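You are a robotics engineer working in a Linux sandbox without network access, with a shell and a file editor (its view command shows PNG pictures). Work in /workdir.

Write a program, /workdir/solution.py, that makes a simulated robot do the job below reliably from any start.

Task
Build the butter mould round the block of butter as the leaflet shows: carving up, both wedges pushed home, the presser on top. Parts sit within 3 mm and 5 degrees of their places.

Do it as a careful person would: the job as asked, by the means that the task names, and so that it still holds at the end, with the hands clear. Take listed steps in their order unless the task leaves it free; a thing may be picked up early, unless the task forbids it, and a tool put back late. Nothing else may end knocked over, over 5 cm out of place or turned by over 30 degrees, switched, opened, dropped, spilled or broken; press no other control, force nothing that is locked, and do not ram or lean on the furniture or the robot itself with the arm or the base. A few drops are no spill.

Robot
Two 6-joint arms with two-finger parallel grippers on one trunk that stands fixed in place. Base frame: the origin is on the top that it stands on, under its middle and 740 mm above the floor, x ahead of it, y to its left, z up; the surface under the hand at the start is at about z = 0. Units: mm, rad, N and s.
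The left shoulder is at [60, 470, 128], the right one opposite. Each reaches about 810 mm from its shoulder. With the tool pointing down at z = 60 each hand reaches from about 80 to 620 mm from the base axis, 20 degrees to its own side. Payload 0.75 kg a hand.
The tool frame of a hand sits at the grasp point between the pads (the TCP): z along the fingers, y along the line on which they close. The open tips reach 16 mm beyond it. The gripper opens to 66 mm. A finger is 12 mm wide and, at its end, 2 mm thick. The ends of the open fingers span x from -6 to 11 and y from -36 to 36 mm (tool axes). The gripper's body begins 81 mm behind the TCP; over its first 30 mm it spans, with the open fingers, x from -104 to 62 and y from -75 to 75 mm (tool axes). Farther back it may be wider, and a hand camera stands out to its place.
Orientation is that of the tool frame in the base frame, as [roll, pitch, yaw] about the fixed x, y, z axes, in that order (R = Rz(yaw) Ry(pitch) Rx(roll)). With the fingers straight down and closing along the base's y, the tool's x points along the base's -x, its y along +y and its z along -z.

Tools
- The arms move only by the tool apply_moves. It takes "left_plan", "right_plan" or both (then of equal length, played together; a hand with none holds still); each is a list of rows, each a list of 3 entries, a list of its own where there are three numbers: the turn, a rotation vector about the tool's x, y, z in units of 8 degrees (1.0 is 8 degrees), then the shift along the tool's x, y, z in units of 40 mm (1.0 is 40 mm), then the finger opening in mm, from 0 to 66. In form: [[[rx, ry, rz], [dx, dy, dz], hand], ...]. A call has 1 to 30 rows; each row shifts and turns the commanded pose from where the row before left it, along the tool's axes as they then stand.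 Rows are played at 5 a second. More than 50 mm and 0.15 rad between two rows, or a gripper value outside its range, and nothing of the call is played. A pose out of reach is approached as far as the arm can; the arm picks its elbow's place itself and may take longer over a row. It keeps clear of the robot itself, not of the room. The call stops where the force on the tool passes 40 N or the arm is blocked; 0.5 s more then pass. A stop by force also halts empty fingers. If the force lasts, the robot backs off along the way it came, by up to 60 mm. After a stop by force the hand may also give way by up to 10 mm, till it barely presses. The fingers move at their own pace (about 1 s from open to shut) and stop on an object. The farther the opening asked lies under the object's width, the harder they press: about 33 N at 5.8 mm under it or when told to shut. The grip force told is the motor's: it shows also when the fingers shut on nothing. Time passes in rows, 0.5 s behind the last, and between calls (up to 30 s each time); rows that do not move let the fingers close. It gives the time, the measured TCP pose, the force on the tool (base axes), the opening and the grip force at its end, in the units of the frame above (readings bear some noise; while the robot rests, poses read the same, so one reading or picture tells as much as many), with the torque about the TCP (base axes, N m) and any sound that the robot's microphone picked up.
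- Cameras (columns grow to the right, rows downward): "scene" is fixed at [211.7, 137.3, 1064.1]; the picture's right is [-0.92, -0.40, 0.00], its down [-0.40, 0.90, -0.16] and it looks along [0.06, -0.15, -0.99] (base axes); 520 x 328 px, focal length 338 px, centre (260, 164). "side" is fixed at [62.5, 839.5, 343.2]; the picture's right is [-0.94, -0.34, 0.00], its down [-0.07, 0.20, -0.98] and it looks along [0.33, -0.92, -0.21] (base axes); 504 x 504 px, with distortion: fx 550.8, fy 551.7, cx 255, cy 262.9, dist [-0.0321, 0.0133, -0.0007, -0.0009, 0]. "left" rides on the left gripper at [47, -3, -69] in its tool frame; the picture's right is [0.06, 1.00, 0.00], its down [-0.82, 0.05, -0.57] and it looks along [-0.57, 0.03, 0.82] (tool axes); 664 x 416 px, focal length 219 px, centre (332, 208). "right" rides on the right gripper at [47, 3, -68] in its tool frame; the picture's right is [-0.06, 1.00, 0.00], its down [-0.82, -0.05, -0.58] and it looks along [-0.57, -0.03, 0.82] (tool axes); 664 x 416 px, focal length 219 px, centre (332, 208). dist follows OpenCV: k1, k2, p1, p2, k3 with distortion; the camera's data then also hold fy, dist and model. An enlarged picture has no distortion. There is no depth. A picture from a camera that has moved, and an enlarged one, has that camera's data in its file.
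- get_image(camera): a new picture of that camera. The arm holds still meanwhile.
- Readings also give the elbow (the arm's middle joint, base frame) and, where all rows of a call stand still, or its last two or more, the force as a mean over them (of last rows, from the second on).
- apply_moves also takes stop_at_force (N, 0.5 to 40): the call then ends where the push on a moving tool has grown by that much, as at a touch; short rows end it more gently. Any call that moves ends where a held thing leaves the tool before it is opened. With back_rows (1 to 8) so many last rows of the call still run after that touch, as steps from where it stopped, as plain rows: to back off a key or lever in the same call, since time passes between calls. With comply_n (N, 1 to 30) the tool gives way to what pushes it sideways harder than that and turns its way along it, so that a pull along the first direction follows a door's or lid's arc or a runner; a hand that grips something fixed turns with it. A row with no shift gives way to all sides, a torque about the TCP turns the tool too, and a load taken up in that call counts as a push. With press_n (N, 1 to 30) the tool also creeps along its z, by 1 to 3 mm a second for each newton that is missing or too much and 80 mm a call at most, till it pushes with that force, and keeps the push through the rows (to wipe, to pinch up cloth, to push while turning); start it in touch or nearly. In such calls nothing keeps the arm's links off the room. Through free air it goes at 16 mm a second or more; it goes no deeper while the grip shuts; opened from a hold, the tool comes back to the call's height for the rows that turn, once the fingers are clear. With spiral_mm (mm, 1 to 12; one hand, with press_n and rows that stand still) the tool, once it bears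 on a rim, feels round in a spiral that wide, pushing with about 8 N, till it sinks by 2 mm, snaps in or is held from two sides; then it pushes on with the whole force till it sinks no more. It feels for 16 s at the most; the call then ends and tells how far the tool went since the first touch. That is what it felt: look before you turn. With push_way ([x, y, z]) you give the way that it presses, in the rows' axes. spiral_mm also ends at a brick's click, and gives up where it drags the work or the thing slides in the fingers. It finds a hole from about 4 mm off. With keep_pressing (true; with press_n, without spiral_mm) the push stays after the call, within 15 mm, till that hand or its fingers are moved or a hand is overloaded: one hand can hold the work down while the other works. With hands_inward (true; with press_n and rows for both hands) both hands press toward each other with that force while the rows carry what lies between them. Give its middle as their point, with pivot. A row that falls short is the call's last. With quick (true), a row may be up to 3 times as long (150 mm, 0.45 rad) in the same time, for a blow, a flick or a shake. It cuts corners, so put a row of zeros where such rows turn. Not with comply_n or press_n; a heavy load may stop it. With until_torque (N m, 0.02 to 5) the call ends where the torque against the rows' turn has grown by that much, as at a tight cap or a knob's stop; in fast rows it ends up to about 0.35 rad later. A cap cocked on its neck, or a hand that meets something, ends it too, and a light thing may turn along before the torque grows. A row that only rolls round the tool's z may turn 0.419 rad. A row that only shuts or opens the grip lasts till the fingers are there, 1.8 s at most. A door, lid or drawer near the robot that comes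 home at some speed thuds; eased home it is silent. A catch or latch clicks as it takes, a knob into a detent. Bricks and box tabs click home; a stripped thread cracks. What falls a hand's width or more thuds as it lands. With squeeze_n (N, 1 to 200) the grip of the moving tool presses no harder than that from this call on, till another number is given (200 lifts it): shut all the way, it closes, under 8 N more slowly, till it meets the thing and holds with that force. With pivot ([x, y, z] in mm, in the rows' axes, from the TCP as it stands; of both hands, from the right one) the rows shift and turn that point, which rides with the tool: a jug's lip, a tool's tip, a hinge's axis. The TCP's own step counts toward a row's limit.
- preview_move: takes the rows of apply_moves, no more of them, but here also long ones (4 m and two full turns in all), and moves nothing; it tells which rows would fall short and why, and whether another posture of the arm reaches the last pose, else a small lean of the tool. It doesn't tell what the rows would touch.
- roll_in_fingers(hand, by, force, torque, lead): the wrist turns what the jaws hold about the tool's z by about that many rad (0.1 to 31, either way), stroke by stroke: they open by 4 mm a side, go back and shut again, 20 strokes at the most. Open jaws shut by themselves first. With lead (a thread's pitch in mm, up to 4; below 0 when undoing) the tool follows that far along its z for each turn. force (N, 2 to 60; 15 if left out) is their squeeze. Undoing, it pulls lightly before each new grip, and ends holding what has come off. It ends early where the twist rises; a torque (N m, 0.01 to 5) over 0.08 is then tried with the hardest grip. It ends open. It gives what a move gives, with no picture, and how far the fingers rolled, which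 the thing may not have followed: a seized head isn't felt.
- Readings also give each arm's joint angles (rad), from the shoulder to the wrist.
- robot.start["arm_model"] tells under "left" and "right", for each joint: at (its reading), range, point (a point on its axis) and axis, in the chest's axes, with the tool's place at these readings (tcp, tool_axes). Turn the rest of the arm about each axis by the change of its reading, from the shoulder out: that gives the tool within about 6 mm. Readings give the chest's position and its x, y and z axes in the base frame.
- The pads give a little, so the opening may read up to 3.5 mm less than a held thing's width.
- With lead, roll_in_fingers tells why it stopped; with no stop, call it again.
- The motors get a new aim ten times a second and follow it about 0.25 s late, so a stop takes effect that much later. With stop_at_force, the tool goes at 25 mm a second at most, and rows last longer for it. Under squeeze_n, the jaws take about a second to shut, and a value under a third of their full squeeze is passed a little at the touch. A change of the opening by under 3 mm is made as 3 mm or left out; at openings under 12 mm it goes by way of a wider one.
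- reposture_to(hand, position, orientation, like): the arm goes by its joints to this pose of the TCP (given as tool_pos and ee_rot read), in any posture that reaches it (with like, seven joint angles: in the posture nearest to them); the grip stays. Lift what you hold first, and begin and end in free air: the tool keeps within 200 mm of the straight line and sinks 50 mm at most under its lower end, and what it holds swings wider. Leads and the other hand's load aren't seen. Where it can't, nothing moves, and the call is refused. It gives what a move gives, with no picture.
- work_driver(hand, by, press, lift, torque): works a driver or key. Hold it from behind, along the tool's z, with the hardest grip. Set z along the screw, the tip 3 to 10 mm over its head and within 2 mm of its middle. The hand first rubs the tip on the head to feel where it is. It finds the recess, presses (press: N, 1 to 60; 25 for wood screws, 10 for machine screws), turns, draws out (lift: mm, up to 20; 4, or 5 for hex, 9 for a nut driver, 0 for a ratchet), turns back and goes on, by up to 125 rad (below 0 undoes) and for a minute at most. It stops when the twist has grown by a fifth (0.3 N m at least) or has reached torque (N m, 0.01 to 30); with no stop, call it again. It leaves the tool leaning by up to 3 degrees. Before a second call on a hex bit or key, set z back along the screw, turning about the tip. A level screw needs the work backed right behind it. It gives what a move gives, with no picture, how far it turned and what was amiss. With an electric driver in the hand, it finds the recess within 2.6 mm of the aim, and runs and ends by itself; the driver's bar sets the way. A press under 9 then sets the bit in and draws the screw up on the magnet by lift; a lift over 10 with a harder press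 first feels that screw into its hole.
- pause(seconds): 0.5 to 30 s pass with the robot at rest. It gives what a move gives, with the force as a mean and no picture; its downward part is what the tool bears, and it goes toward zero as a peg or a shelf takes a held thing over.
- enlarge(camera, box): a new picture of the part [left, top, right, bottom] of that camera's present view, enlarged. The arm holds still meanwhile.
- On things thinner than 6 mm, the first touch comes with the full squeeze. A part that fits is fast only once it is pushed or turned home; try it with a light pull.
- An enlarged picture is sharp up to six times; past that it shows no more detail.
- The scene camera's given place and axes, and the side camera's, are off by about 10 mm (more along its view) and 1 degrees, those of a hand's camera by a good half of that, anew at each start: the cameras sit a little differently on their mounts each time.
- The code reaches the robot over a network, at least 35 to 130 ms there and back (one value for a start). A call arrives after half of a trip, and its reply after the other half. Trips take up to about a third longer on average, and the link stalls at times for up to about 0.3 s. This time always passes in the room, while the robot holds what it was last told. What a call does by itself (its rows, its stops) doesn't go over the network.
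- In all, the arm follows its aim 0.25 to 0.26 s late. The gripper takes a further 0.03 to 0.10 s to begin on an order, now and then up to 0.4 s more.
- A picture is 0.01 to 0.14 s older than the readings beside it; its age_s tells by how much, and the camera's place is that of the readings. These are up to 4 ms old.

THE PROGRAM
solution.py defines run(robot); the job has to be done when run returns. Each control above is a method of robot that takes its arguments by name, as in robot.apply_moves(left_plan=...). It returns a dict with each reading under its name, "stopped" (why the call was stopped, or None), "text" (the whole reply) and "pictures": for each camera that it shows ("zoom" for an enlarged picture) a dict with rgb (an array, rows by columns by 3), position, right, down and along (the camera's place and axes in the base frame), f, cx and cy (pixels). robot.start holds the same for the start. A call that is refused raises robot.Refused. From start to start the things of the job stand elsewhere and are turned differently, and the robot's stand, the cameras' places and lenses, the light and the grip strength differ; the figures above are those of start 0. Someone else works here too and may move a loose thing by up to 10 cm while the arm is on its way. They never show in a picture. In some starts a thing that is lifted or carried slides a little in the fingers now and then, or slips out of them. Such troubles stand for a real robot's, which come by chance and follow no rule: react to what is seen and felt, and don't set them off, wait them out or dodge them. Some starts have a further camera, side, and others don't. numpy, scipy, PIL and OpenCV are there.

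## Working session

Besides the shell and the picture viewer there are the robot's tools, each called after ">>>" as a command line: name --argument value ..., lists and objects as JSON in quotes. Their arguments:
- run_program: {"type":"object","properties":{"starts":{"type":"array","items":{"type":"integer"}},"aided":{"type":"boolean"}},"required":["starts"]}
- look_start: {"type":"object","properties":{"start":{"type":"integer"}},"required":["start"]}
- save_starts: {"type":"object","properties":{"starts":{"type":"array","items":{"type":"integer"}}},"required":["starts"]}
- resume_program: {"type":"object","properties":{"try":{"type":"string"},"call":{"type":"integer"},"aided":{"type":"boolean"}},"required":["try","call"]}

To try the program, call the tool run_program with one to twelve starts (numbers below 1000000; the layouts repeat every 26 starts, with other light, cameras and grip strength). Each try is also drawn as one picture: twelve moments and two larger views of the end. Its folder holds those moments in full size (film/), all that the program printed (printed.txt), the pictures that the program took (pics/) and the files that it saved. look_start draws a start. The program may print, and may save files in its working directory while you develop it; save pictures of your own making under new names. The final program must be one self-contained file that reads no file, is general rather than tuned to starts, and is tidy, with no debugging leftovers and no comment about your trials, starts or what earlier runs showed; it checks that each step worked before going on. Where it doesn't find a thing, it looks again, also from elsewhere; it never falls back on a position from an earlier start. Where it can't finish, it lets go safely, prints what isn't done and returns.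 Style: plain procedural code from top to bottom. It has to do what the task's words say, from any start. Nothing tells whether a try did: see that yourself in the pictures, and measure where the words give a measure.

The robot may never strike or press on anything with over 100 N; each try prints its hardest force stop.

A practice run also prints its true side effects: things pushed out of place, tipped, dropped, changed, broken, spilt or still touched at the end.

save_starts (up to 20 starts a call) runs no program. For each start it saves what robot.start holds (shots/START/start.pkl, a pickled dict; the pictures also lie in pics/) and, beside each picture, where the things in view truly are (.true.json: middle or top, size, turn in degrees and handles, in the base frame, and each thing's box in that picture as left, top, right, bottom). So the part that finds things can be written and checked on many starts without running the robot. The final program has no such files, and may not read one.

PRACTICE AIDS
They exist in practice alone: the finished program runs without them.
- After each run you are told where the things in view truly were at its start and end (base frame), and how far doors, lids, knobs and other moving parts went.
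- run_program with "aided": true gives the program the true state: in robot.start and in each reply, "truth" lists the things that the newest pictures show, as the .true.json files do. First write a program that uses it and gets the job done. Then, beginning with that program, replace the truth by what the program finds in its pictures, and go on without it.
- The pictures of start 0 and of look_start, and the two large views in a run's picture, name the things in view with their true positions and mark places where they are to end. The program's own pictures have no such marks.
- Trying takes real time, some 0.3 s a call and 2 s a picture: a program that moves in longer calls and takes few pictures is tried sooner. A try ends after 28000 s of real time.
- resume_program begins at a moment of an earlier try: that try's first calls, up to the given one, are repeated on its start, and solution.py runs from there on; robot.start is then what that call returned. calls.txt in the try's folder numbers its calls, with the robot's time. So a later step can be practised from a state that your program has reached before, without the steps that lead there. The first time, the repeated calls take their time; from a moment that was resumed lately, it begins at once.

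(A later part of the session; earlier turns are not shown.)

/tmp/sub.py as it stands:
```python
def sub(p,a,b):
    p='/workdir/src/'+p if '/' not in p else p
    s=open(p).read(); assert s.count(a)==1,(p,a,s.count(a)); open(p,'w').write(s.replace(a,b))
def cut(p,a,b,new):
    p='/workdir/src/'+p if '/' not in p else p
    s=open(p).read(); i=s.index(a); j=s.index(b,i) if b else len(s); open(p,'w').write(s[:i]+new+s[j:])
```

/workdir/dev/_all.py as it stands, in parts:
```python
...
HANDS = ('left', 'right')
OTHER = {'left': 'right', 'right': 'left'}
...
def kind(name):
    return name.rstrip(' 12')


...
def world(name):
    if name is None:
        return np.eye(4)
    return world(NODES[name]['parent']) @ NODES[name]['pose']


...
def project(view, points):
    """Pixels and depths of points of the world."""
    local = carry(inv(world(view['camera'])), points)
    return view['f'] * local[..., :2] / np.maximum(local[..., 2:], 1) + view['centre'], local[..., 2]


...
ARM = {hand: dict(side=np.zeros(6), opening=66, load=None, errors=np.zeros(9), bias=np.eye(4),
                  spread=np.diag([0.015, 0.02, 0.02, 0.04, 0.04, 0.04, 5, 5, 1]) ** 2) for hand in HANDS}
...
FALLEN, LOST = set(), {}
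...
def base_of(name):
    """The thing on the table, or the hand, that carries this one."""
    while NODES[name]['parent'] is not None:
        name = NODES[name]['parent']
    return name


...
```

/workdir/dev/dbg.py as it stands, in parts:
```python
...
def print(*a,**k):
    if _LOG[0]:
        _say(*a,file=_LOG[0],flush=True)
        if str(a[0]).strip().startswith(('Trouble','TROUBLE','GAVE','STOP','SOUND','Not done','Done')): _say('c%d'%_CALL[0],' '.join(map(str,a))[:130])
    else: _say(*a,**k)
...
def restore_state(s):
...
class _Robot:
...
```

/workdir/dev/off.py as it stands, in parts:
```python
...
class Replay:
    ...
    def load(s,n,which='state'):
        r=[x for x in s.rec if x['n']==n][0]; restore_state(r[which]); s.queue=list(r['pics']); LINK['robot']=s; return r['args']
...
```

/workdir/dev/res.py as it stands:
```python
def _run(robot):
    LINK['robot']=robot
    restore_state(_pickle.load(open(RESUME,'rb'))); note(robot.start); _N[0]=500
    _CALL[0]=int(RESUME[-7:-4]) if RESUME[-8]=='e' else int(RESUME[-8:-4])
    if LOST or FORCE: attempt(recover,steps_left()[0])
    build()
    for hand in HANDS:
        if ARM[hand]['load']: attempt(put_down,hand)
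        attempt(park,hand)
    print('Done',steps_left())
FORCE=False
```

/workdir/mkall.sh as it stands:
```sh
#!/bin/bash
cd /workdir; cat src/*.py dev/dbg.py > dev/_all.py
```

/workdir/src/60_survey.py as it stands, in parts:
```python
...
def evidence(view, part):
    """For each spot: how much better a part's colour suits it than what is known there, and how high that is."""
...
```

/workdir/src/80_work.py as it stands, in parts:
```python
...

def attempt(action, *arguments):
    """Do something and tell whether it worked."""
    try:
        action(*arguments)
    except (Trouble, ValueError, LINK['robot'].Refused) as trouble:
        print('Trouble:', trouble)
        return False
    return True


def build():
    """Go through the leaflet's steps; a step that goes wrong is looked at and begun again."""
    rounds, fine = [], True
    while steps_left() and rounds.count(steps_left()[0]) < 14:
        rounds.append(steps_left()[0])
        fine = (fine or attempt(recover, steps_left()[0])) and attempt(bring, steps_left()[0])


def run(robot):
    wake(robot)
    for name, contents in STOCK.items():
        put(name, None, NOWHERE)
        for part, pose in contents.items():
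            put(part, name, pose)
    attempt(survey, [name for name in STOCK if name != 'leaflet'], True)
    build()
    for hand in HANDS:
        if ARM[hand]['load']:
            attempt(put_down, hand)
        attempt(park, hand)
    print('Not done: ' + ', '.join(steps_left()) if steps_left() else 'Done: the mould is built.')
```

```bash
cd /workdir; sed -i 's/attempt(recover/works(recover/; s/attempt(bring/works(bring/; s/attempt(survey/works(survey/; s/attempt(put_down/works(put_down/; s/attempt(park/works(park/; s/^def attempt(/def works(/' src/80_work.py dev/res.py; sed -i 's/attempt(/works(/g' dev/res.py; grep -n "attempt" src/80_work.py dev/res.py
cat > dev/drop.py <<'E'
# practice harness: opens the jaws under way, once for each listed kind
_DROP=dict(left=None,right=None); _NOW=[0]; _RNG=[None]
_pick_up=pick_up; _take_hold=take_hold
def take_hold(hand,part,grasp):
    _take_hold(hand,part,grasp)
    if _RNG[0] is None: _RNG[0]=np.random.default_rng(int(abs(world('bed')[0,3]*977)))
    if kind(part) in DROPS and part not in FALLEN and base_of(part)==hand and not ARM[OTHER[hand]]['load']:
        DROPS.remove(kind(part)); _DROP[hand]=_NOW[0]+_RNG[0].uniform(2.5,11); print('  ARMED',part,'%.1f'%(_DROP[hand]-_NOW[0]))
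_getattr=_Robot.__getattr__
def _ga(s,n):
    f=_getattr(s,n)
    def call(**k):
        for h in HANDS:
            if not ARM[h]['load']: _DROP[h]=None
            elif n=='apply_moves' and _DROP[h] is not None and h+'_plan' in k:
                rows=k[h+'_plan']; i=max(0,int((_DROP[h]-_NOW[0])/0.2))
                if i<len(rows):
                    k[h+'_plan']=[r if j<i else [r[0],r[1],min(66,ARM[h]['grasp']['width']+10)] for j,r in enumerate(rows)]
        rep=f(**k); _NOW[0]=rep.get('t',_NOW[0]); return rep
    return call
_Robot.__getattr__=_ga
E
cat > dev/first3.py <<'E'
DROPS=['plate','butter','side board','side board']
_steps_left=steps_left
def steps_left(): return [s for s in _steps_left() if s in('plate','butter','side board')]
E
./build.sh dev/dbg.py dev/drop.py dev/first3.py
```

```text
2114 solution.py
```

>>> run_program --starts '[104,105,106,107,108,109,110,111]' --aided true

```text
start 104: the program ran to its end; ended at 720 s after 444 calls; force stops 0; side effects: none; picture: runs/030_start104/film.png
truly, at the start (base frame, mm): butter mould bed middle [389.0, -16.0, 32.0], turned -59.0 degrees; carved wheat plate middle [198.0, 61.0, 8.0], turned -96.0 degrees; block of cold butter middle [175.0, 280.0, 28.0], turned -65.0 degrees; grooved side board middle [407.0, 301.0, 61.0], turned -89.0 degrees; grooved side board middle [459.0, 302.0, 61.0], turned -89.0 degrees; end board middle [432.0, -210.0, 48.0], turned -4.0 degrees; end board middle [484.0, -214.0, 48.0], turned -4.0 degrees; wedge middle [285.0, -218.0, 57.0], turned -55.0 degrees; tie bar middle [201.0, -389.0, 8.0], turned 84.0 degrees; wedge middle [321.0, -269.0, 57.0], turned -55.0 degrees; tie bar middle [123.0, -236.0, 8.0], turned 18.0 degrees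; presser middle [225.0, -98.0, 30.0], turned 84.0 degrees; wedge block middle [303.0, -243.0, 18.0], turned -55.0 degrees; short drying block middle [458.0, -212.0, 12.0], turned -94.0 degrees; long drying block middle [433.0, 302.0, 12.0], turned -89.0 degrees; butter slab middle [208.0, 283.0, 3.0], turned -91.0 degrees
truly, at the end (base frame, mm): butter mould bed middle [390.0, -16.0, 32.0], turned -59.0 degrees; carved wheat plate middle [390.0, -15.0, 26.0], turned -59.0 degrees; block of cold butter middle [392.0, -16.0, 55.0], turned -60.0 degrees; grooved side board middle [421.0, 3.0, 65.0], turned -59.0 degrees; grooved side board middle [359.0, -35.0, 65.0], turned 121.0 degrees; end board middle [432.0, -210.0, 48.0], turned -4.0 degrees; end board middle [484.0, -214.0, 48.0], turned -4.0 degrees; wedge middle [285.0, -218.0, 57.0], turned -55.0 degrees; tie bar middle [201.0, -389.0, 8.0], turned 84.0 degrees; wedge middle [321.0, -269.0, 57.0], turned -55.0 degrees; tie bar middle [123.0, -236.0, 8.0], turned 18.0 degrees; presser middle [187.0, -105.0, 30.0], turned 93.0 degrees; butter slab middle [208.0, 283.0, 3.0], turned -91.0 degrees; wedge block middle [303.0, -243.0, 18.0], turned -55.0 degrees; long drying block middle [433.0, 304.0, 12.0], turned -89.0 degrees
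c42 Trouble: the plate slipped out of the right hand
c131 Trouble: the butter slipped out of the left hand
c205 Trouble: the side board slipped out of the left hand
c333   SOUND 333 thud
c333 Trouble: the side board slipped out of the left hand
c444 Done: the mould is built.
real 780 s, cpu 147 s seated 4 looks 54

start 105: the program ran to its end; ended at 991 s after 510 calls; force stops 0; side effects: none; picture: runs/030_start105/film.png
truly, at the start (base frame, mm): butter mould bed middle [364.0, 99.0, 32.0], turned 127.0 degrees; carved wheat plate middle [205.0, 294.0, 8.0], turned -8.0 degrees; block of cold butter middle [216.0, 529.0, 28.0], turned -80.0 degrees; grooved side board middle [384.0, 419.0, 61.0], turned -110.0 degrees; grooved side board middle [433.0, 401.0, 61.0], turned -110.0 degrees; end board middle [333.0, -139.0, 48.0], turned 5.0 degrees; end board middle [385.0, -135.0, 48.0], turned 5.0 degrees; wedge middle [476.0, -253.0, 57.0], turned -100.0 degrees; tie bar middle [212.0, -306.0, 8.0], turned 33.0 degrees; wedge middle [465.0, -314.0, 57.0], turned -100.0 degrees; tie bar middle [136.0, -64.0, 8.0], turned 154.0 degrees; presser middle [128.0, 171.0, 30.0], turned -101.0 degrees; short drying block middle [359.0, -137.0, 12.0], turned -85.0 degrees; wedge block middle [470.0, -284.0, 18.0], turned -100.0 degrees; long drying block middle [409.0, 410.0, 12.0], turned -110.0 degrees; leaflet middle [610.0, 28.0, 133.0], turned -87.0 degrees
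truly, at the end (base frame, mm): 
c37 Trouble: the plate is not where it was
c62   SOUND 62 thud
c62 Trouble: the plate slipped out of the left hand
c157 Trouble: the butter slipped out of the left hand
c206 Trouble: the butter is not where it was
c229 Trouble: the butter is not where it was
c252 Trouble: the butter is not where it was
c275 Trouble: the butter is not where it was
c298 Trouble: the butter is not where it was
c331 Trouble: the right hand did not get hold of the butter
c354 Trouble: the butter is not where it was
c377 Trouble: the butter is not where it was
c409 Trouble: the right hand did not get hold of the butter
c439 Trouble: the right hand did not get hold of the butter
c470 Trouble: the right hand did not get hold of the butter
c492 Trouble: the butter is not where it was
c510 Not done: butter, side board
real 1100 s, cpu 205 s seated 1 looks 40

start 106: the program ran to its end; ended at 1270 s after 807 calls; force stops 0; side effects: none; picture: runs/030_start106/film.png
truly, at the start (base frame, mm): butter mould bed middle [316.0, -48.0, 32.0], turned -88.0 degrees; carved wheat plate middle [126.0, 22.0, 8.0], turned -72.0 degrees; block of cold butter middle [249.0, 391.0, 28.0], turned 46.0 degrees; grooved side board middle [380.0, 234.0, 61.0], turned -93.0 degrees; grooved side board middle [432.0, 231.0, 61.0], turned -93.0 degrees; end board middle [325.0, -252.0, 48.0], turned -9.0 degrees; end board middle [377.0, -260.0, 48.0], turned -9.0 degrees; wedge middle [363.0, -420.0, 57.0], turned -106.0 degrees; tie bar middle [456.0, -358.0, 8.0], turned -28.0 degrees; wedge middle [346.0, -479.0, 57.0], turned -106.0 degrees; tie bar middle [182.0, -379.0, 8.0], turned -178.0 degrees; presser middle [171.0, -216.0, 30.0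], turned -95.0 degrees; leaflet middle [579.0, -34.0, 133.0], turned -92.0 degrees; long drying block middle [406.0, 232.0, 12.0], turned -93.0 degrees; short drying block middle [351.0, -256.0, 12.0], turned -99.0 degrees; wedge block middle [354.0, -450.0, 18.0], turned -106.0 degrees
truly, at the end (base frame, mm): butter mould bed middle [316.0, -49.0, 32.0], turned -88.0 degrees; carved wheat plate middle [315.0, -48.0, 26.0], turned 92.0 degrees; block of cold butter middle [315.0, -49.0, 55.0], turned 92.0 degrees; grooved side board middle [280.0, -49.0, 65.0], turned 92.0 degrees; grooved side board middle [352.0, -47.0, 65.0], turned -88.0 degrees; end board middle [325.0, -252.0, 48.0], turned -9.0 degrees; end board middle [377.0, -260.0, 48.0], turned -9.0 degrees; wedge middle [363.0, -420.0, 57.0], turned -106.0 degrees; tie bar middle [456.0, -358.0, 8.0], turned -28.0 degrees; wedge middle [346.0, -479.0, 57.0], turned -106.0 degrees; tie bar middle [182.0, -379.0, 8.0], turned -178.0 degrees; presser middle [171.0, -216.0, 30.0], turned -95.0 degrees; wedge block middle [354.0, -450.0, 18.0], turned -106.0 degrees; butter slab middle [268.0, 354.0, 3.0], turned -82.0 degrees; short drying block middle [351.0, -256.0, 12.0], turned -99.0 degrees; long drying block middle [377.0, 239.0, 12.0], turned -90.0 degrees
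c43 Trouble: the plate slipped out of the left hand
c117   SOUND 117 thud
c117 Trouble: the butter slipped out of the left hand
c187 Trouble: the side board slipped out of the left hand
c298 Trouble: neither hand can bring the side board to its place
c347 Trouble: the left hand cannot get to the side board
c449 Trouble: cannot find the long rack
c529 Trouble: no clear way for the right hand
c584 Trouble: the side board is not where it was
c697   SOUND 697 thud
c697 Trouble: the side board slipped out of the left hand
c807 Done: the mould is built.
real 1389 s, cpu 396 s seated 4 looks 66

start 107: the program ran to its end; ended at 220 s after 236 calls; force stops 0; side effects: none; picture: runs/030_start107/film.png
truly, at the start (base frame, mm): butter mould bed middle [394.0, -76.0, 32.0], turned 172.0 degrees; carved wheat plate middle [143.0, -14.0, 8.0], turned 118.0 degrees; block of cold butter middle [182.0, 284.0, 28.0], turned -130.0 degrees; grooved side board middle [416.0, 227.0, 61.0], turned -63.0 degrees; grooved side board middle [463.0, 251.0, 61.0], turned -63.0 degrees; end board middle [328.0, -229.0, 48.0], turned -18.0 degrees; end board middle [378.0, -245.0, 48.0], turned -18.0 degrees; wedge middle [479.0, -391.0, 57.0], turned -105.0 degrees; tie bar middle [192.0, -206.0, 8.0], turned 150.0 degrees; wedge middle [463.0, -451.0, 57.0], turned -105.0 degrees; tie bar middle [189.0, -341.0, 8.0], turned -83.0 degrees; presser middle [336.0, -455.0, 30.0], turned 168.0 degrees; wedge block middle [471.0, -421.0, 18.0], turned -105.0 degrees; long drying block middle [440.0, 239.0, 12.0], turned -63.0 degrees; short drying block middle [353.0, -237.0, 12.0], turned -108.0 degrees; leaflet middle [654.0, -31.0, 133.0], turned -93.0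 degrees
truly, at the end (base frame, mm): butter mould bed middle [394.0, -76.0, 32.0], turned 172.0 degrees; carved wheat plate middle [399.0, -83.0, 33.0], turned -175.0 degrees; block of cold butter middle [182.0, 284.0, 28.0], turned -130.0 degrees; grooved side board middle [416.0, 227.0, 61.0], turned -63.0 degrees; grooved side board middle [463.0, 251.0, 61.0], turned -63.0 degrees; end board middle [328.0, -229.0, 48.0], turned -18.0 degrees; end board middle [378.0, -245.0, 48.0], turned -18.0 degrees; wedge middle [479.0, -391.0, 57.0], turned -105.0 degrees; tie bar middle [192.0, -206.0, 8.0], turned 150.0 degrees; wedge middle [463.0, -451.0, 57.0], turned -105.0 degrees; tie bar middle [189.0, -341.0, 8.0], turned -83.0 degrees; presser middle [336.0, -455.0, 30.0], turned 168.0 degrees; butter slab middle [211.0, 287.0, 3.0], turned -108.0 degrees; wedge block middle [471.0, -421.0, 18.0], turned -105.0 degrees; short drying block middle [353.0, -237.0, 12.0], turned -108.0 degrees
c51 Trouble: the plate slipped out of the right hand
c82 Trouble: neither hand can bring the plate to its place
c94 Trouble: neither hand can bring the plate to its place
c104 Trouble: neither hand can bring the plate to its place
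c144 Trouble: neither hand can bring the plate to its place
c156 Trouble: neither hand can bring the plate to its place
c166 Trouble: neither hand can bring the plate to its place
c176 Trouble: neither hand can bring the plate to its place
c186 Trouble: neither hand can bring the plate to its place
c196 Trouble: neither hand can bring the plate to its place
c206 Trouble: neither hand can bring the plate to its place
c216 Trouble: neither hand can bring the plate to its place
c226 Trouble: neither hand can bring the plate to its place
c236 Trouble: neither hand can bring the plate to its place
c236 Not done: plate, butter, side board
real 346 s, cpu 82 s seated 0 looks 4

start 108: the program ran to its end; ended at 152 s after 196 calls; force stops 0; side effects: none; picture: runs/030_start108/film.png
truly, at the start (base frame, mm): butter mould bed middle [220.0, -32.0, 32.0], turned -172.0 degrees; carved wheat plate middle [224.0, 122.0, 8.0], turned 175.0 degrees; block of cold butter middle [252.0, 345.0, 28.0], turned -174.0 degrees; grooved side board middle [389.0, 289.0, 61.0], turned -101.0 degrees; grooved side board middle [440.0, 279.0, 61.0], turned -101.0 degrees; end board middle [284.0, -243.0, 48.0], turned 3.0 degrees; end board middle [336.0, -240.0, 48.0], turned 3.0 degrees; wedge middle [443.0, -268.0, 57.0], turned -62.0 degrees; tie bar middle [348.0, -400.0, 8.0], turned 172.0 degrees; wedge middle [472.0, -322.0, 57.0], turned -62.0 degrees; tie bar middle [226.0, -372.0, 8.0], turned 57.0 degrees; presser middle [446.0, -91.0, 30.0], turned 40.0 degrees; short drying block middle [310.0, -241.0, 12.0], turned -87.0 degrees; wedge block middle [458.0, -295.0, 18.0], turned -62.0 degrees; long drying block middle [415.0, 284.0, 12.0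], turned -101.0 degrees; butter slab middle [283.0, 326.0, 3.0], turned -84.0 degrees
truly, at the end (base frame, mm): butter mould bed middle [220.0, -32.0, 32.0], turned -172.0 degrees; carved wheat plate middle [221.0, -35.0, 47.0], turned 45.0 degrees; block of cold butter middle [252.0, 345.0, 28.0], turned -174.0 degrees; grooved side board middle [389.0, 289.0, 61.0], turned -101.0 degrees; grooved side board middle [440.0, 279.0, 61.0], turned -101.0 degrees; end board middle [284.0, -243.0, 48.0], turned 3.0 degrees; end board middle [336.0, -240.0, 48.0], turned 3.0 degrees; wedge middle [443.0, -268.0, 57.0], turned -62.0 degrees; tie bar middle [348.0, -400.0, 8.0], turned 172.0 degrees; wedge middle [472.0, -322.0, 57.0], turned -62.0 degrees; tie bar middle [226.0, -372.0, 8.0], turned 57.0 degrees; presser middle [446.0, -91.0, 30.0], turned 40.0 degrees; butter slab middle [283.0, 326.0, 3.0], turned -84.0 degrees; short drying block middle [310.0, -241.0, 12.0], turned -87.0 degrees; long drying block middle [415.0, 284.0, 12.0], turned -101.0 degrees; wedge block middle [458.0, -295.0, 18.0], turned -62.0 degrees
c45 Trouble: the plate slipped out of the left hand
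c74 Trouble: neither hand can bring the plate to its place
c86 Trouble: neither hand can bring the plate to its place
c96 Trouble: neither hand can bring the plate to its place
c106 Trouble: neither hand can bring the plate to its place
c116 Trouble: neither hand can bring the plate to its place
c126 Trouble: neither hand can bring the plate to its place
c136 Trouble: neither hand can bring the plate to its place
c146 Trouble: neither hand can bring the plate to its place
c156 Trouble: neither hand can bring the plate to its place
c166 Trouble: neither hand can bring the plate to its place
c176 Trouble: neither hand can bring the plate to its place
c186 Trouble: neither hand can bring the plate to its place
c196 Trouble: neither hand can bring the plate to its place
c196 Not done: plate, butter, side board
real 273 s, cpu 62 s seated 0 looks 3

start 109: the program ran to its end; ended at 851 s after 491 calls; force stops 0; side effects: none; picture: runs/030_start109/film.png
truly, at the start (base frame, mm): butter mould bed middle [257.0, 56.0, 32.0], turned -78.0 degrees; carved wheat plate middle [240.0, 285.0, 8.0], turned 49.0 degrees; block of cold butter middle [226.0, 490.0, 28.0], turned -132.0 degrees; grooved side board middle [409.0, 255.0, 61.0], turned -79.0 degrees; grooved side board middle [460.0, 264.0, 61.0], turned -79.0 degrees; end board middle [378.0, -137.0, 48.0], turned 10.0 degrees; end board middle [429.0, -128.0, 48.0], turned 10.0 degrees; wedge middle [401.0, -235.0, 57.0], turned -88.0 degrees; tie bar middle [573.0, -169.0, 8.0], turned -88.0 degrees; wedge middle [403.0, -297.0, 57.0], turned -88.0 degrees; tie bar middle [149.0, -132.0, 8.0], turned -17.0 degrees; presser middle [283.0, -308.0, 30.0], turned 97.0 degrees; long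 drying block middle [434.0, 259.0, 12.0], turned -79.0 degrees; wedge block middle [402.0, -266.0, 18.0], turned -88.0 degrees; leaflet middle [615.0, 161.0, 133.0], turned -90.0 degrees; short drying block middle [403.0, -132.0, 12.0], turned -80.0 degrees
truly, at the end (base frame, mm): butter mould bed middle [257.0, 56.0, 32.0], turned -78.0 degrees; carved wheat plate middle [256.0, 55.0, 26.0], turned 102.0 degrees; block of cold butter middle [280.0, -129.0, 27.0], turned 95.0 degrees; grooved side board middle [409.0, 255.0, 61.0], turned -79.0 degrees; grooved side board middle [460.0, 264.0, 61.0], turned -79.0 degrees; end board middle [378.0, -137.0, 48.0], turned 10.0 degrees; end board middle [429.0, -128.0, 48.0], turned 10.0 degrees; wedge middle [401.0, -235.0, 57.0], turned -88.0 degrees; tie bar middle [573.0, -169.0, 8.0], turned -88.0 degrees; wedge middle [403.0, -297.0, 57.0], turned -88.0 degrees; tie bar middle [149.0, -132.0, 8.0], turned -17.0 degrees; presser middle [283.0, -308.0, 30.0], turned 97.0 degrees; butter slab middle [271.0, 470.0, 3.0], turned -100.0 degrees; wedge block middle [402.0, -266.0, 18.0], turned -88.0 degrees; long drying block middle [434.0, 259.0, 12.0], turned -79.0 degrees
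c45 Trouble: the plate slipped out of the left hand
c132 Trouble: the butter slipped out of the left hand
c199 Trouble: the butter slipped out of the right hand
c200   STOP 200 stopped in row 1 (left hand): the held thing left the tool; the commanded pose is now the measured one | t: 332.1 left_
c242 Trouble: the right hand did not get hold of the butter
c268 Trouble: the right hand did not get hold of the butter
c292 Trouble: the right hand did not get hold of the butter
c317 Trouble: the right hand did not get hold of the butter
c340 Trouble: the left hand did not get hold of the butter
c365 Trouble: the left hand did not get hold of the butter
c391 Trouble: the right hand did not get hold of the butter
c414 Trouble: the right hand did not get hold of the butter
c442 Trouble: the right hand did not get hold of the butter
c466 Trouble: the right hand did not get hold of the butter
c490 Trouble: the right hand did not get hold of the butter
c491 Not done: butter, side board
real 918 s, cpu 281 s seated 1 looks 53

start 110: the program ran to its end; ended at 294 s after 275 calls; force stops 0; side effects: none; picture: runs/030_start110/film.png
truly, at the start (base frame, mm): butter mould bed middle [169.0, -33.0, 32.0], turned -99.0 degrees; carved wheat plate middle [247.0, 159.0, 8.0], turned -91.0 degrees; block of cold butter middle [238.0, 418.0, 26.0], turned -165.0 degrees; grooved side board middle [443.0, 288.0, 61.0], turned -85.0 degrees; grooved side board middle [495.0, 293.0, 61.0], turned -85.0 degrees; end board middle [354.0, -181.0, 48.0], turned 22.0 degrees; end board middle [402.0, -161.0, 48.0], turned 22.0 degrees; wedge middle [365.0, -327.0, 57.0], turned -102.0 degrees; tie bar middle [429.0, -492.0, 8.0], turned 48.0 degrees; wedge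 middle [352.0, -387.0, 57.0], turned -102.0 degrees; tie bar middle [324.0, -502.0, 8.0], turned 39.0 degrees; presser middle [229.0, -271.0, 30.0], turned 66.0 degrees; short drying block middle [378.0, -171.0, 12.0], turned -68.0 degrees; wedge block middle [358.0, -357.0, 18.0], turned -102.0 degrees; leaflet middle [651.0, -36.0, 133.0], turned -89.0 degrees; long drying block middle [469.0, 291.0, 12.0], turned -85.0 degrees
truly, at the end (base frame, mm): butter mould bed middle [176.0, -44.0, 32.0], turned -101.0 degrees; carved wheat plate middle [193.0, -31.0, 30.0], turned 78.0 degrees; block of cold butter middle [238.0, 418.0, 26.0], turned -165.0 degrees; grooved side board middle [443.0, 288.0, 61.0], turned -85.0 degrees; grooved side board middle [495.0, 293.0, 61.0], turned -85.0 degrees; end board middle [354.0, -181.0, 48.0], turned 22.0 degrees; end board middle [402.0, -161.0, 48.0], turned 22.0 degrees; wedge middle [365.0, -327.0, 57.0], turned -102.0 degrees; tie bar middle [429.0, -492.0, 8.0], turned 48.0 degrees; wedge middle [352.0, -387.0, 57.0], turned -102.0 degrees; tie bar middle [324.0, -502.0, 8.0], turned 39.0 degrees; presser middle [229.0, -271.0, 30.0], turned 66.0 degrees; butter slab middle [313.0, 377.0, 3.0], turned -93.0 degrees; wedge block middle [358.0, -357.0, 18.0], turned -102.0 degrees; long drying block middle [469.0, 291.0, 12.0], turned -85.0 degrees
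c45 Trouble: the plate slipped out of the left hand
c83   STOP 83 stopped in row 1 (left hand): the held thing left the tool; the commanded pose is now the measured one | t: 125.8 left_t
c86 Trouble: the left hand did not get hold of the plate
c112 Trouble: neither hand can bring the plate to its place
c124 Trouble: neither hand can bring the plate to its place
c149 Trouble: neither hand can bring the plate to its place
c161 Trouble: neither hand can bring the plate to its place
c186 Trouble: neither hand can bring the plate to its place
c198 Trouble: neither hand can bring the plate to its place
c208 Trouble: neither hand can bring the plate to its place
c218 Trouble: neither hand can bring the plate to its place
c243 Trouble: neither hand can bring the plate to its place
c255 Trouble: neither hand can bring the plate to its place
c265 Trouble: neither hand can bring the plate to its place
c275 Trouble: neither hand can bring the plate to its place
c275 Not done: plate, butter, side board
real 407 s, cpu 96 s seated 0 looks 6

start 111: the program ran to its end; ended at 148 s after 195 calls; force stops 0; side effects: none; picture: runs/030_start111/film.png
truly, at the start (base frame, mm): butter mould bed middle [365.0, -117.0, 32.0], turned 142.0 degrees; carved wheat plate middle [135.0, 73.0, 8.0], turned 28.0 degrees; block of cold butter middle [187.0, 318.0, 28.0], turned 58.0 degrees; grooved side board middle [376.0, 234.0, 61.0], turned -107.0 degrees; grooved side board middle [426.0, 219.0, 61.0], turned -107.0 degrees; end board middle [426.0, -329.0, 48.0], turned 15.0 degrees; end board middle [476.0, -316.0, 48.0], turned 15.0 degrees; wedge middle [420.0, -436.0, 57.0], turned -75.0 degrees; tie bar middle [185.0, -267.0, 8.0], turned 140.0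 degrees; wedge middle [436.0, -496.0, 57.0], turned -75.0 degrees; tie bar middle [494.0, -595.0, 8.0], turned 108.0 degrees; presser middle [216.0, -537.0, 30.0], turned 47.0 degrees; butter slab middle [232.0, 302.0, 3.0], turned -113.0 degrees; long drying block middle [401.0, 226.0, 12.0], turned -107.0 degrees; wedge block middle [428.0, -466.0, 18.0], turned -75.0 degrees; short drying block middle [451.0, -322.0, 12.0], turned -75.0 degrees
truly, at the end (base frame, mm): butter mould bed middle [365.0, -117.0, 32.0], turned 142.0 degrees; carved wheat plate middle [365.0, -117.0, 26.0], turned -37.0 degrees; block of cold butter middle [187.0, 318.0, 28.0], turned 58.0 degrees; grooved side board middle [376.0, 234.0, 61.0], turned -107.0 degrees; grooved side board middle [426.0, 219.0, 61.0], turned -107.0 degrees; end board middle [426.0, -329.0, 48.0], turned 15.0 degrees; end board middle [476.0, -316.0, 48.0], turned 15.0 degrees; wedge middle [420.0, -436.0, 57.0], turned -75.0 degrees; tie bar middle [185.0, -267.0, 8.0], turned 140.0 degrees; wedge middle [436.0, -496.0, 57.0], turned -75.0 degrees; tie bar middle [494.0, -595.0, 8.0], turned 108.0 degrees; presser middle [216.0, -537.0, 30.0], turned 47.0 degrees; butter slab middle [232.0, 302.0, 3.0], turned -113.0 degrees; wedge block middle [428.0, -466.0, 18.0], turned -75.0 degrees; short drying block middle [451.0, -322.0, 12.0], turned -75.0 degrees; long drying block middle [401.0, 226.0, 12.0], turned -107.0 degrees
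c45 Trouble: the plate slipped out of the right hand
c73 Trouble: neither hand can bring the plate to its place
c85 Trouble: neither hand can bring the plate to its place
c95 Trouble: neither hand can bring the plate to its place
c105 Trouble: neither hand can bring the plate to its place
c115 Trouble: neither hand can bring the plate to its place
c125 Trouble: neither hand can bring the plate to its place
c135 Trouble: neither hand can bring the plate to its place
c145 Trouble: neither hand can bring the plate to its place
c155 Trouble: neither hand can bring the plate to its place
c165 Trouble: neither hand can bring the plate to its place
c175 Trouble: neither hand can bring the plate to its place
c185 Trouble: neither hand can bring the plate to its place
c195 Trouble: neither hand can bring the plate to its place
c195 Not done: plate, butter, side board
real 260 s, cpu 68 s seated 0 looks 3
```

```bash
cd /workdir; for s in 107 108 110 111; do echo == $s; grep -v "^  look\|misfit" runs/030_start$s/log.txt | head -12 | cut -c1-210; done
```

```text
== 107
SEARCH scene camera 10 missing []
PLAN c29 plate right 1.7 at[-30.  -0.   8.] z[ 0.2 -0.  -1. ] x[1.  0.  0.2] 11s
  ARMED plate 7.9
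Trouble: the plate slipped out of the right hand
LOSTAT plate [398.2 -74.5 33.7|0.0 -0.4 -8.5] from [146.8 -11.3 0.0|-0.0 -0.0 -62.0]
SEARCH scene camera 1 missing [] ('slab', '[216.2 288.3 -0.0|-0.0 -0.0 -108.2]')
LOCATE c82 plate True [ 579.4 -149.8   34.7] yaw 87 tilt 117 z 5..64 15s TRUTH [399.0, -83.0, 33.0] -175.0 10 [18.0, 48.0]
PLAN c82 none for {'plate'} 0s
PLAN c82 none for ['plate'] 0s
Trouble: neither hand can bring the plate to its place
PLAN c94 none for {'plate'} 0s
PLAN c94 none for ['plate'] 0s
== 108
SEARCH scene camera 10 missing []
PLAN c28 plate left 1.7 at[-30.  -0.   8.] z[ 0.2 -0.  -1. ] x[1.  0.  0.2] 6s
  ARMED plate 9.4
Trouble: the plate slipped out of the left hand
LOSTAT plate [221.1 -36.8 78.0|-0.5 -0.5 7.5] from [225.8 116.8 0.0|-0.0 0.0 174.8]
SEARCH scene camera 1 missing [] ('slab', '[284.5 319.5 -0.0|-0.0 -0.0 -84.5]')
LOCATE c74 plate True [ 585.7 -141.2   38.1] yaw 94 tilt 69 z 3..73 18s TRUTH [221.0, -35.0, 47.0] 45.0 122 [18.0, 75.0]
PLAN c74 none for {'plate'} 2s
PLAN c74 none for ['plate'] 2s
Trouble: neither hand can bring the plate to its place
PLAN c86 none for {'plate'} 1s
PLAN c86 none for ['plate'] 1s
== 110
SEARCH scene camera 10 missing []
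PLAN c28 plate left 1.7 at[30.  0.  8.] z[-0.2  0.  -1. ] x[-1.   0.   0.2] 12s
  ARMED plate 10.7
Trouble: the plate slipped out of the left hand
LOSTAT plate [170.2 -35.8 73.8|0.6 -0.3 80.7] from [248.0 157.3 0.0|-0.0 -0.0 -90.8]
SEARCH scene camera 1 missing [] ('slab', '[312.6 374.3 -0.0|-0.0 0.0 -93.1]')
LOCATE c73 plate True [167.1 -21.   32.8] yaw -112 tilt 15 z 18..47 25s TRUTH [165.0, -20.0, 33.0] 68.0 11 [18.0, 48.0]
PLAN c73 plate left 1.9 at[-42.  -0.   8.] z[-0. -0. -1.] x[ 1.  0. -0.] 8s
  STOP 83 stopped in row 1 (left hand): the held thing left the tool; the commanded pose is now the measured one | t: 125.8 left_tool_pos: [175.7, 22.7, 39.8] left_ee_rot: [2.873, 0.033, -1.91] left_wrist_force
Trouble: the left hand did not get hold of the plate
SEARCH scene camera 1 missing [] ('bed', '[177.1 -45.6 0.0|-0.0 -0.0 -101.1]')
LOCATE c112 plate True [ 582.9 -113.    34.8] yaw 87 tilt 115 z -1..70 19s TRUTH [193.0, -31.0, 30.0] 78.0 17 [15.0, 46.0]
== 111
SEARCH scene camera 10 missing []
PLAN c28 plate right 2.4 at[-42.   0.   8.] z[-0.2 -0.  -1. ] x[ 1.  -0.  -0.2] 6s
  ARMED plate 6.4
Trouble: the plate slipped out of the right hand
LOSTAT plate [362.7 -111.4 80.4|-0.5 -0.1 141.9] from [136.9 78.3 0.0|0.0 -0.0 -152.2]
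SEARCH scene camera 2 missing [] ('tie bar 2', '[182.8 -261.1 -0.0|-0.0 -0.0 -130.1]') ('slab', '[232.2 306.1 -0.0|-0.0 -0.0 -113.1]')
LOCATE c73 plate True [ 556.5 -126.7   37.4] yaw 88 tilt 65 z 1..74 10s TRUTH [365.0, -117.0, 26.0] -37.0 0 [18.0, 33.0]
PLAN c73 none for {'plate'} 1s
PLAN c73 none for ['plate'] 1s
Trouble: neither hand can bring the plate to its place
SEARCH scene camera 1 missing [] ('tie bar 2', '[182.4 -261.7 0.0|0.0 -0.0 -130.1]')
PLAN c85 none for {'plate'} 4s
```

```bash
cd /workdir; for s in 105 109; do echo == $s; grep -A22 "butter slipped" runs/030_start$s/log.txt | grep -v misfit | head -30 | cut -c1-230; done
```

```text
== 105
Trouble: the butter slipped out of the left hand
LOSTAT butter [360.3 101.3 81.2|-0.5 -0.0 -53.0] from [209.6 528.2 2.9|0.1 0.3 -79.5]
SEARCH scene camera 1 missing [] ('tie bar 2', '[132.7 -64.5 0.0|-0.0 -0.0 -115.3]')
LOCATE c185 butter True [450.7 250.1  26.5] yaw 98 tilt 89 z -1..54 12s TRUTH [457.0, 249.0, 27.0] -83.0 90 [0.0, 53.0]
PLAN c185 butter right 6.7 at[ 0.  0. 33.] z[ 0.5 -0.2 -0.8] x[-0.9  0.  -0.5] FROM at[ 28. -16.  22.] z[-0.  1. -0.] x[-1. -0.  0.] [300.0 0.0 170.0|-49.9 -27.4 111.9] 7s
  look017 c189  0.96 v0.96 l[0.1 0.1 -0.6|-0.0 -0.0 0.0] go 0.4-1 4.4-2 2.3-2
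  look018 c191  0.97 v0.97 go 0.5+1
  look019 c193  0.97 v0.97 go 0.3+1
PLAN c199 butter right 5.6 at[ 0.  0. 33.] z[ 0.5 -0.2 -0.8] x[-0.9  0.  -0.5] FROM at[ 26. -20.  22.] z[-0.2  1.   0. ] x[-1.  -0.3  0. ] [200.0 -90.0 110.0|-38.3 -35.1 113.3] 4s
  look020 c204 FAILED 0.14 v0.17 / 0.20 v0.19 / 0.39 v0.38 r[-0.0 0.0 0.0|0.0 -0.0 0.0] g[0.0 0.0 0.0|0.0 0.0 0.0] go 0.7+2 3.6-4
Trouble: the butter is not where it was
SEARCH scene camera 1 missing [] ('tie bar 2', '[132.8 -64.4 -0.0|0.0 -0.0 -115.3]')
PLAN c221 butter right 5.6 at[ 0.  0. 33.] z[ 0.5 -0.2 -0.8] x[-0.9  0.  -0.5] FROM at[ 26. -20.  22.] z[-0.2  1.   0. ] x[-1.  -0.3  0. ] [200.0 -90.0 110.0|-38.3 -35.1 113.3] 5s
  look021 c227 FAILED 0.11 v0.10 / 0.33 v0.32 / 0.40 v0.39 r[0.0 0.0 -0.0|-0.0 0.0 -0.0] g[0.0 0.0 0.0|0.0 0.0 0.0] go 0.5-1
Trouble: the butter is not where it was
PLAN c244 butter right 5.6 at[ 0.  0. 33.] z[ 0.5 -0.2 -0.8] x[-0.9  0.  -0.5] FROM at[ 26. -20.  22.] z[-0.2  1.   0. ] x[-1.  -0.3  0. ] [200.0 -90.0 110.0|-38.3 -35.1 113.3] 5s
  look022 c250 FAILED 0.10 v0.09 / 0.24 v0.26 / 0.41 v0.40 r[0.0 0.0 0.0|0.0 0.0 -0.0] g[0.0 0.0 0.0|0.0 0.0 0.0] go 0.2-0
Trouble: the butter is not where it was
PLAN c267 butter right 5.6 at[ 0.  0. 33.] z[ 0.5 -0.2 -0.8] x[-0.9  0.  -0.5] FROM at[ 26. -20.  22.] z[-0.2  1.   0. ] x[-1.  -0.3  0. ] [200.0 -90.0 110.0|-38.3 -35.1 113.3] 4s
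  look023 c273 FAILED 0.10 v0.10 / 0.32 v0.34 / 0.46 v0.44 r[0.0 0.0 0.0|0.0 -0.0 0.0] g[0.0 0.0 0.0|0.0 0.0 0.0] go 2.0-1
Trouble: the butter is not where it was
SEARCH scene camera 1 missing [] ('tie bar 2', '[132.9 -64.4 0.0|0.0 -0.0 -115.3]')
PLAN c290 butter right 5.6 at[ 0.  0. 33.] z[ 0.5 -0.2 -0.8] x[-0.9  0.  -0.5] FROM at[ 26. -20.  22.] z[-0.2  1.   0. ] x[-1.  -0.3  0. ] [200.0 -90.0 110.0|-38.3 -35.1 113.3] 3s
== 109
Trouble: the butter slipped out of the left hand
LOSTAT butter [321.2 251.0 181.3|-14.6 12.1 155.7] from [223.9 489.4 0.1|6.2 -10.4 -132.8]
  SHORT 135 left  row 10 (row 10: joint 5 at its end (1 is at the shoulder); short by 10.0 mm and 0.017 rad)
LOCATE c161 butter True [326.  416.5  30.1] yaw -85 tilt 83 z -2..62 15s TRUTH [332.0, 416.0, 30.0] -86.0 85 [0.0, 60.0]
PLAN c161 butter right 3.3 at[ 0.  0. 33.] z[-0.2  0.  -1. ] x[-1.   0.   0.2] FROM at[-28.  17.  22.] z[ 0.1 -1.   0. ] x[1. 0. 0.] [300.0 0.0 110.0|45.3 -5.7 0.0] 15s
  look014 c165  0.80 v0.80 l[-0.9 0.5 -0.4|-0.1 -0.2 -0.1] go 2.9-1 1.0+0 3.1-2 241.0+106
  look015 c168  0.93 v0.93 go 1.6+0 1.1+0
  look016 c170  0.93 v0.93 go 1.2+0
PLAN c176 butter right 2.1 at[ 0.  0. 33.] z[-0.2  0.  -1. ] x[-1.   0.   0.2] FROM at[-27.  20.  22.] z[ 0.3 -1.  -0. ] x[1.  0.3 0. ] [300.0 0.0 110.0|41.3 16.8 28.5] 3s
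  look017 c182  0.62 v0.61 / 0.62 v0.61 / 0.62 v0.61 r[1.7 -1.4 0.4|0.1 0.0 -0.3] g[1.0 -0.0 0.6|0.4 -1.0 0.1] go 1.4-0 3.1-3
  look018 c184  0.63 v0.57 / 0.62 v0.59 / 0.62 v0.58 go 1.3-1
  look019 c190  0.57 v0.55 / 0.56 v0.55 / 0.55 v0.59 go 6.0+2 5.6-1 5.2-0 2.5-1 0.8-0
Trouble: the butter slipped out of the right hand
LOSTAT butter [263.6 2.3 90.2|42.3 19.6 31.8] from [347.7 418.6 27.3|68.0 -58.9 -70.4]
  STOP 200 stopped in row 1 (left hand): the held thing left the tool; the commanded pose is now the measured one | t: 332.1 left_tool_pos: [233.8, 1.5, 161.6] left_ee_rot: [2.368, -0.044, 0.78] left_wrist_force: [0.3, 1.0, -0.8] 
LOCATE c229 butter True [ 273.3 -130.9   27.2] yaw -84 tilt 6 z 1..53 11s TRUTH [278.0, -130.0, 27.0] 96.0 90 [0.0, 53.0]
PLAN c229 butter right 0.3 at[ 0.  0. 33.] z[ 0.2 -0.  -1. ] x[1.  0.  0.2] 16s
  look020 c233  0.56 v0.56 / 0.85 v0.85 r[-0.3 -0.1 -9.6|-0.4 0.0 -0.0] go 8.4+3 5.1+0 2.4-1 1.3-1 1.7-3
  look021 c235  0.48 v0.48 / 0.85 v0.85 go 0.6-1
  look022 c237  0.85 v0.85 go 0.8-1
Trouble: the right hand did not get hold of the butter
PLAN c253 butter right 0.3 at[-0.  0. 33.] z[-0.2  0.  -1. ] x[-1.   0.   0.2] 16s
  look023 c256  0.85 v0.85 r[-1.1 0.1 -2.0|0.0 -0.1 -0.0] go 0.7-0 1.3-1
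  look024 c258  0.84 v0.84 go 1.3+2
  look025 c262  0.85 v0.85 go 1.9+1 1.6-0 0.5-1
Trouble: the right hand did not get hold of the butter
PLAN c279 butter right 0.6 at[-0. -0. 33.] z[-0.3 -0.  -0.9] x[ 0.9  0.  -0.3] 17s
  look026 c282  0.80 v0.80 r[2.3 -0.6 0.5|0.1 0.2 -0.0] go 1.8+0 0.7-1 1.6-1
  look027 c284  0.88 v0.88 go 0.9-1
  look028 c286  0.88 v0.88 go 1.1-1
```

```bash
cd /workdir; ./mkall.sh; cat > /tmp/loc.py <<'E'
exec(open('/workdir/dev/off.py').read())
VERB[0]=0
def load_loc(f):
    snap,part,views,truth=pickle.load(open(f,'rb')); restore_state(snap)
    return part,[dict(v,rgb=v['rgb'].astype(np.float32)) for v in views],truth
def crop(view,p,r=130,size=320):
    px,d=project(view,np.array([p],float)); k=r*view['f']/d[0]; s=size/2/k
    M=np.array([[s,0,size/2-s*px[0,0]],[0,s,size/2-s*px[0,1]]])
    return cv2.warpAffine(view['rgb'][...,::-1].astype(np.uint8),M,(size,size),flags=cv2.INTER_CUBIC)
E
cat > /tmp/t.py <<'E'
exec(open('/tmp/loc.py').read())
rows=[]
for f in ['030_start107/locate082','030_start108/locate074','030_start110/locate073','030_start111/locate073']:
    part,views,truth=load_loc('/workdir/runs/'+f+'.pkl')
    ims=[crop(v,truth[0]['centre']) for v in views]
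    eye,kn=evidence(views[0],part); g=np.clip(kn[...,0]*64+128,0,255).astype(np.uint8)[::-1,::-1]
    ims.append(cv2.cvtColor(cv2.resize(g,(555,320)),cv2.COLOR_GRAY2BGR))
    rows.append(np.hstack(ims))
cv2.imwrite('/workdir/m.png',np.vstack(rows))
E
cd /tmp; python3 t.py
```

```text
(no output)
```

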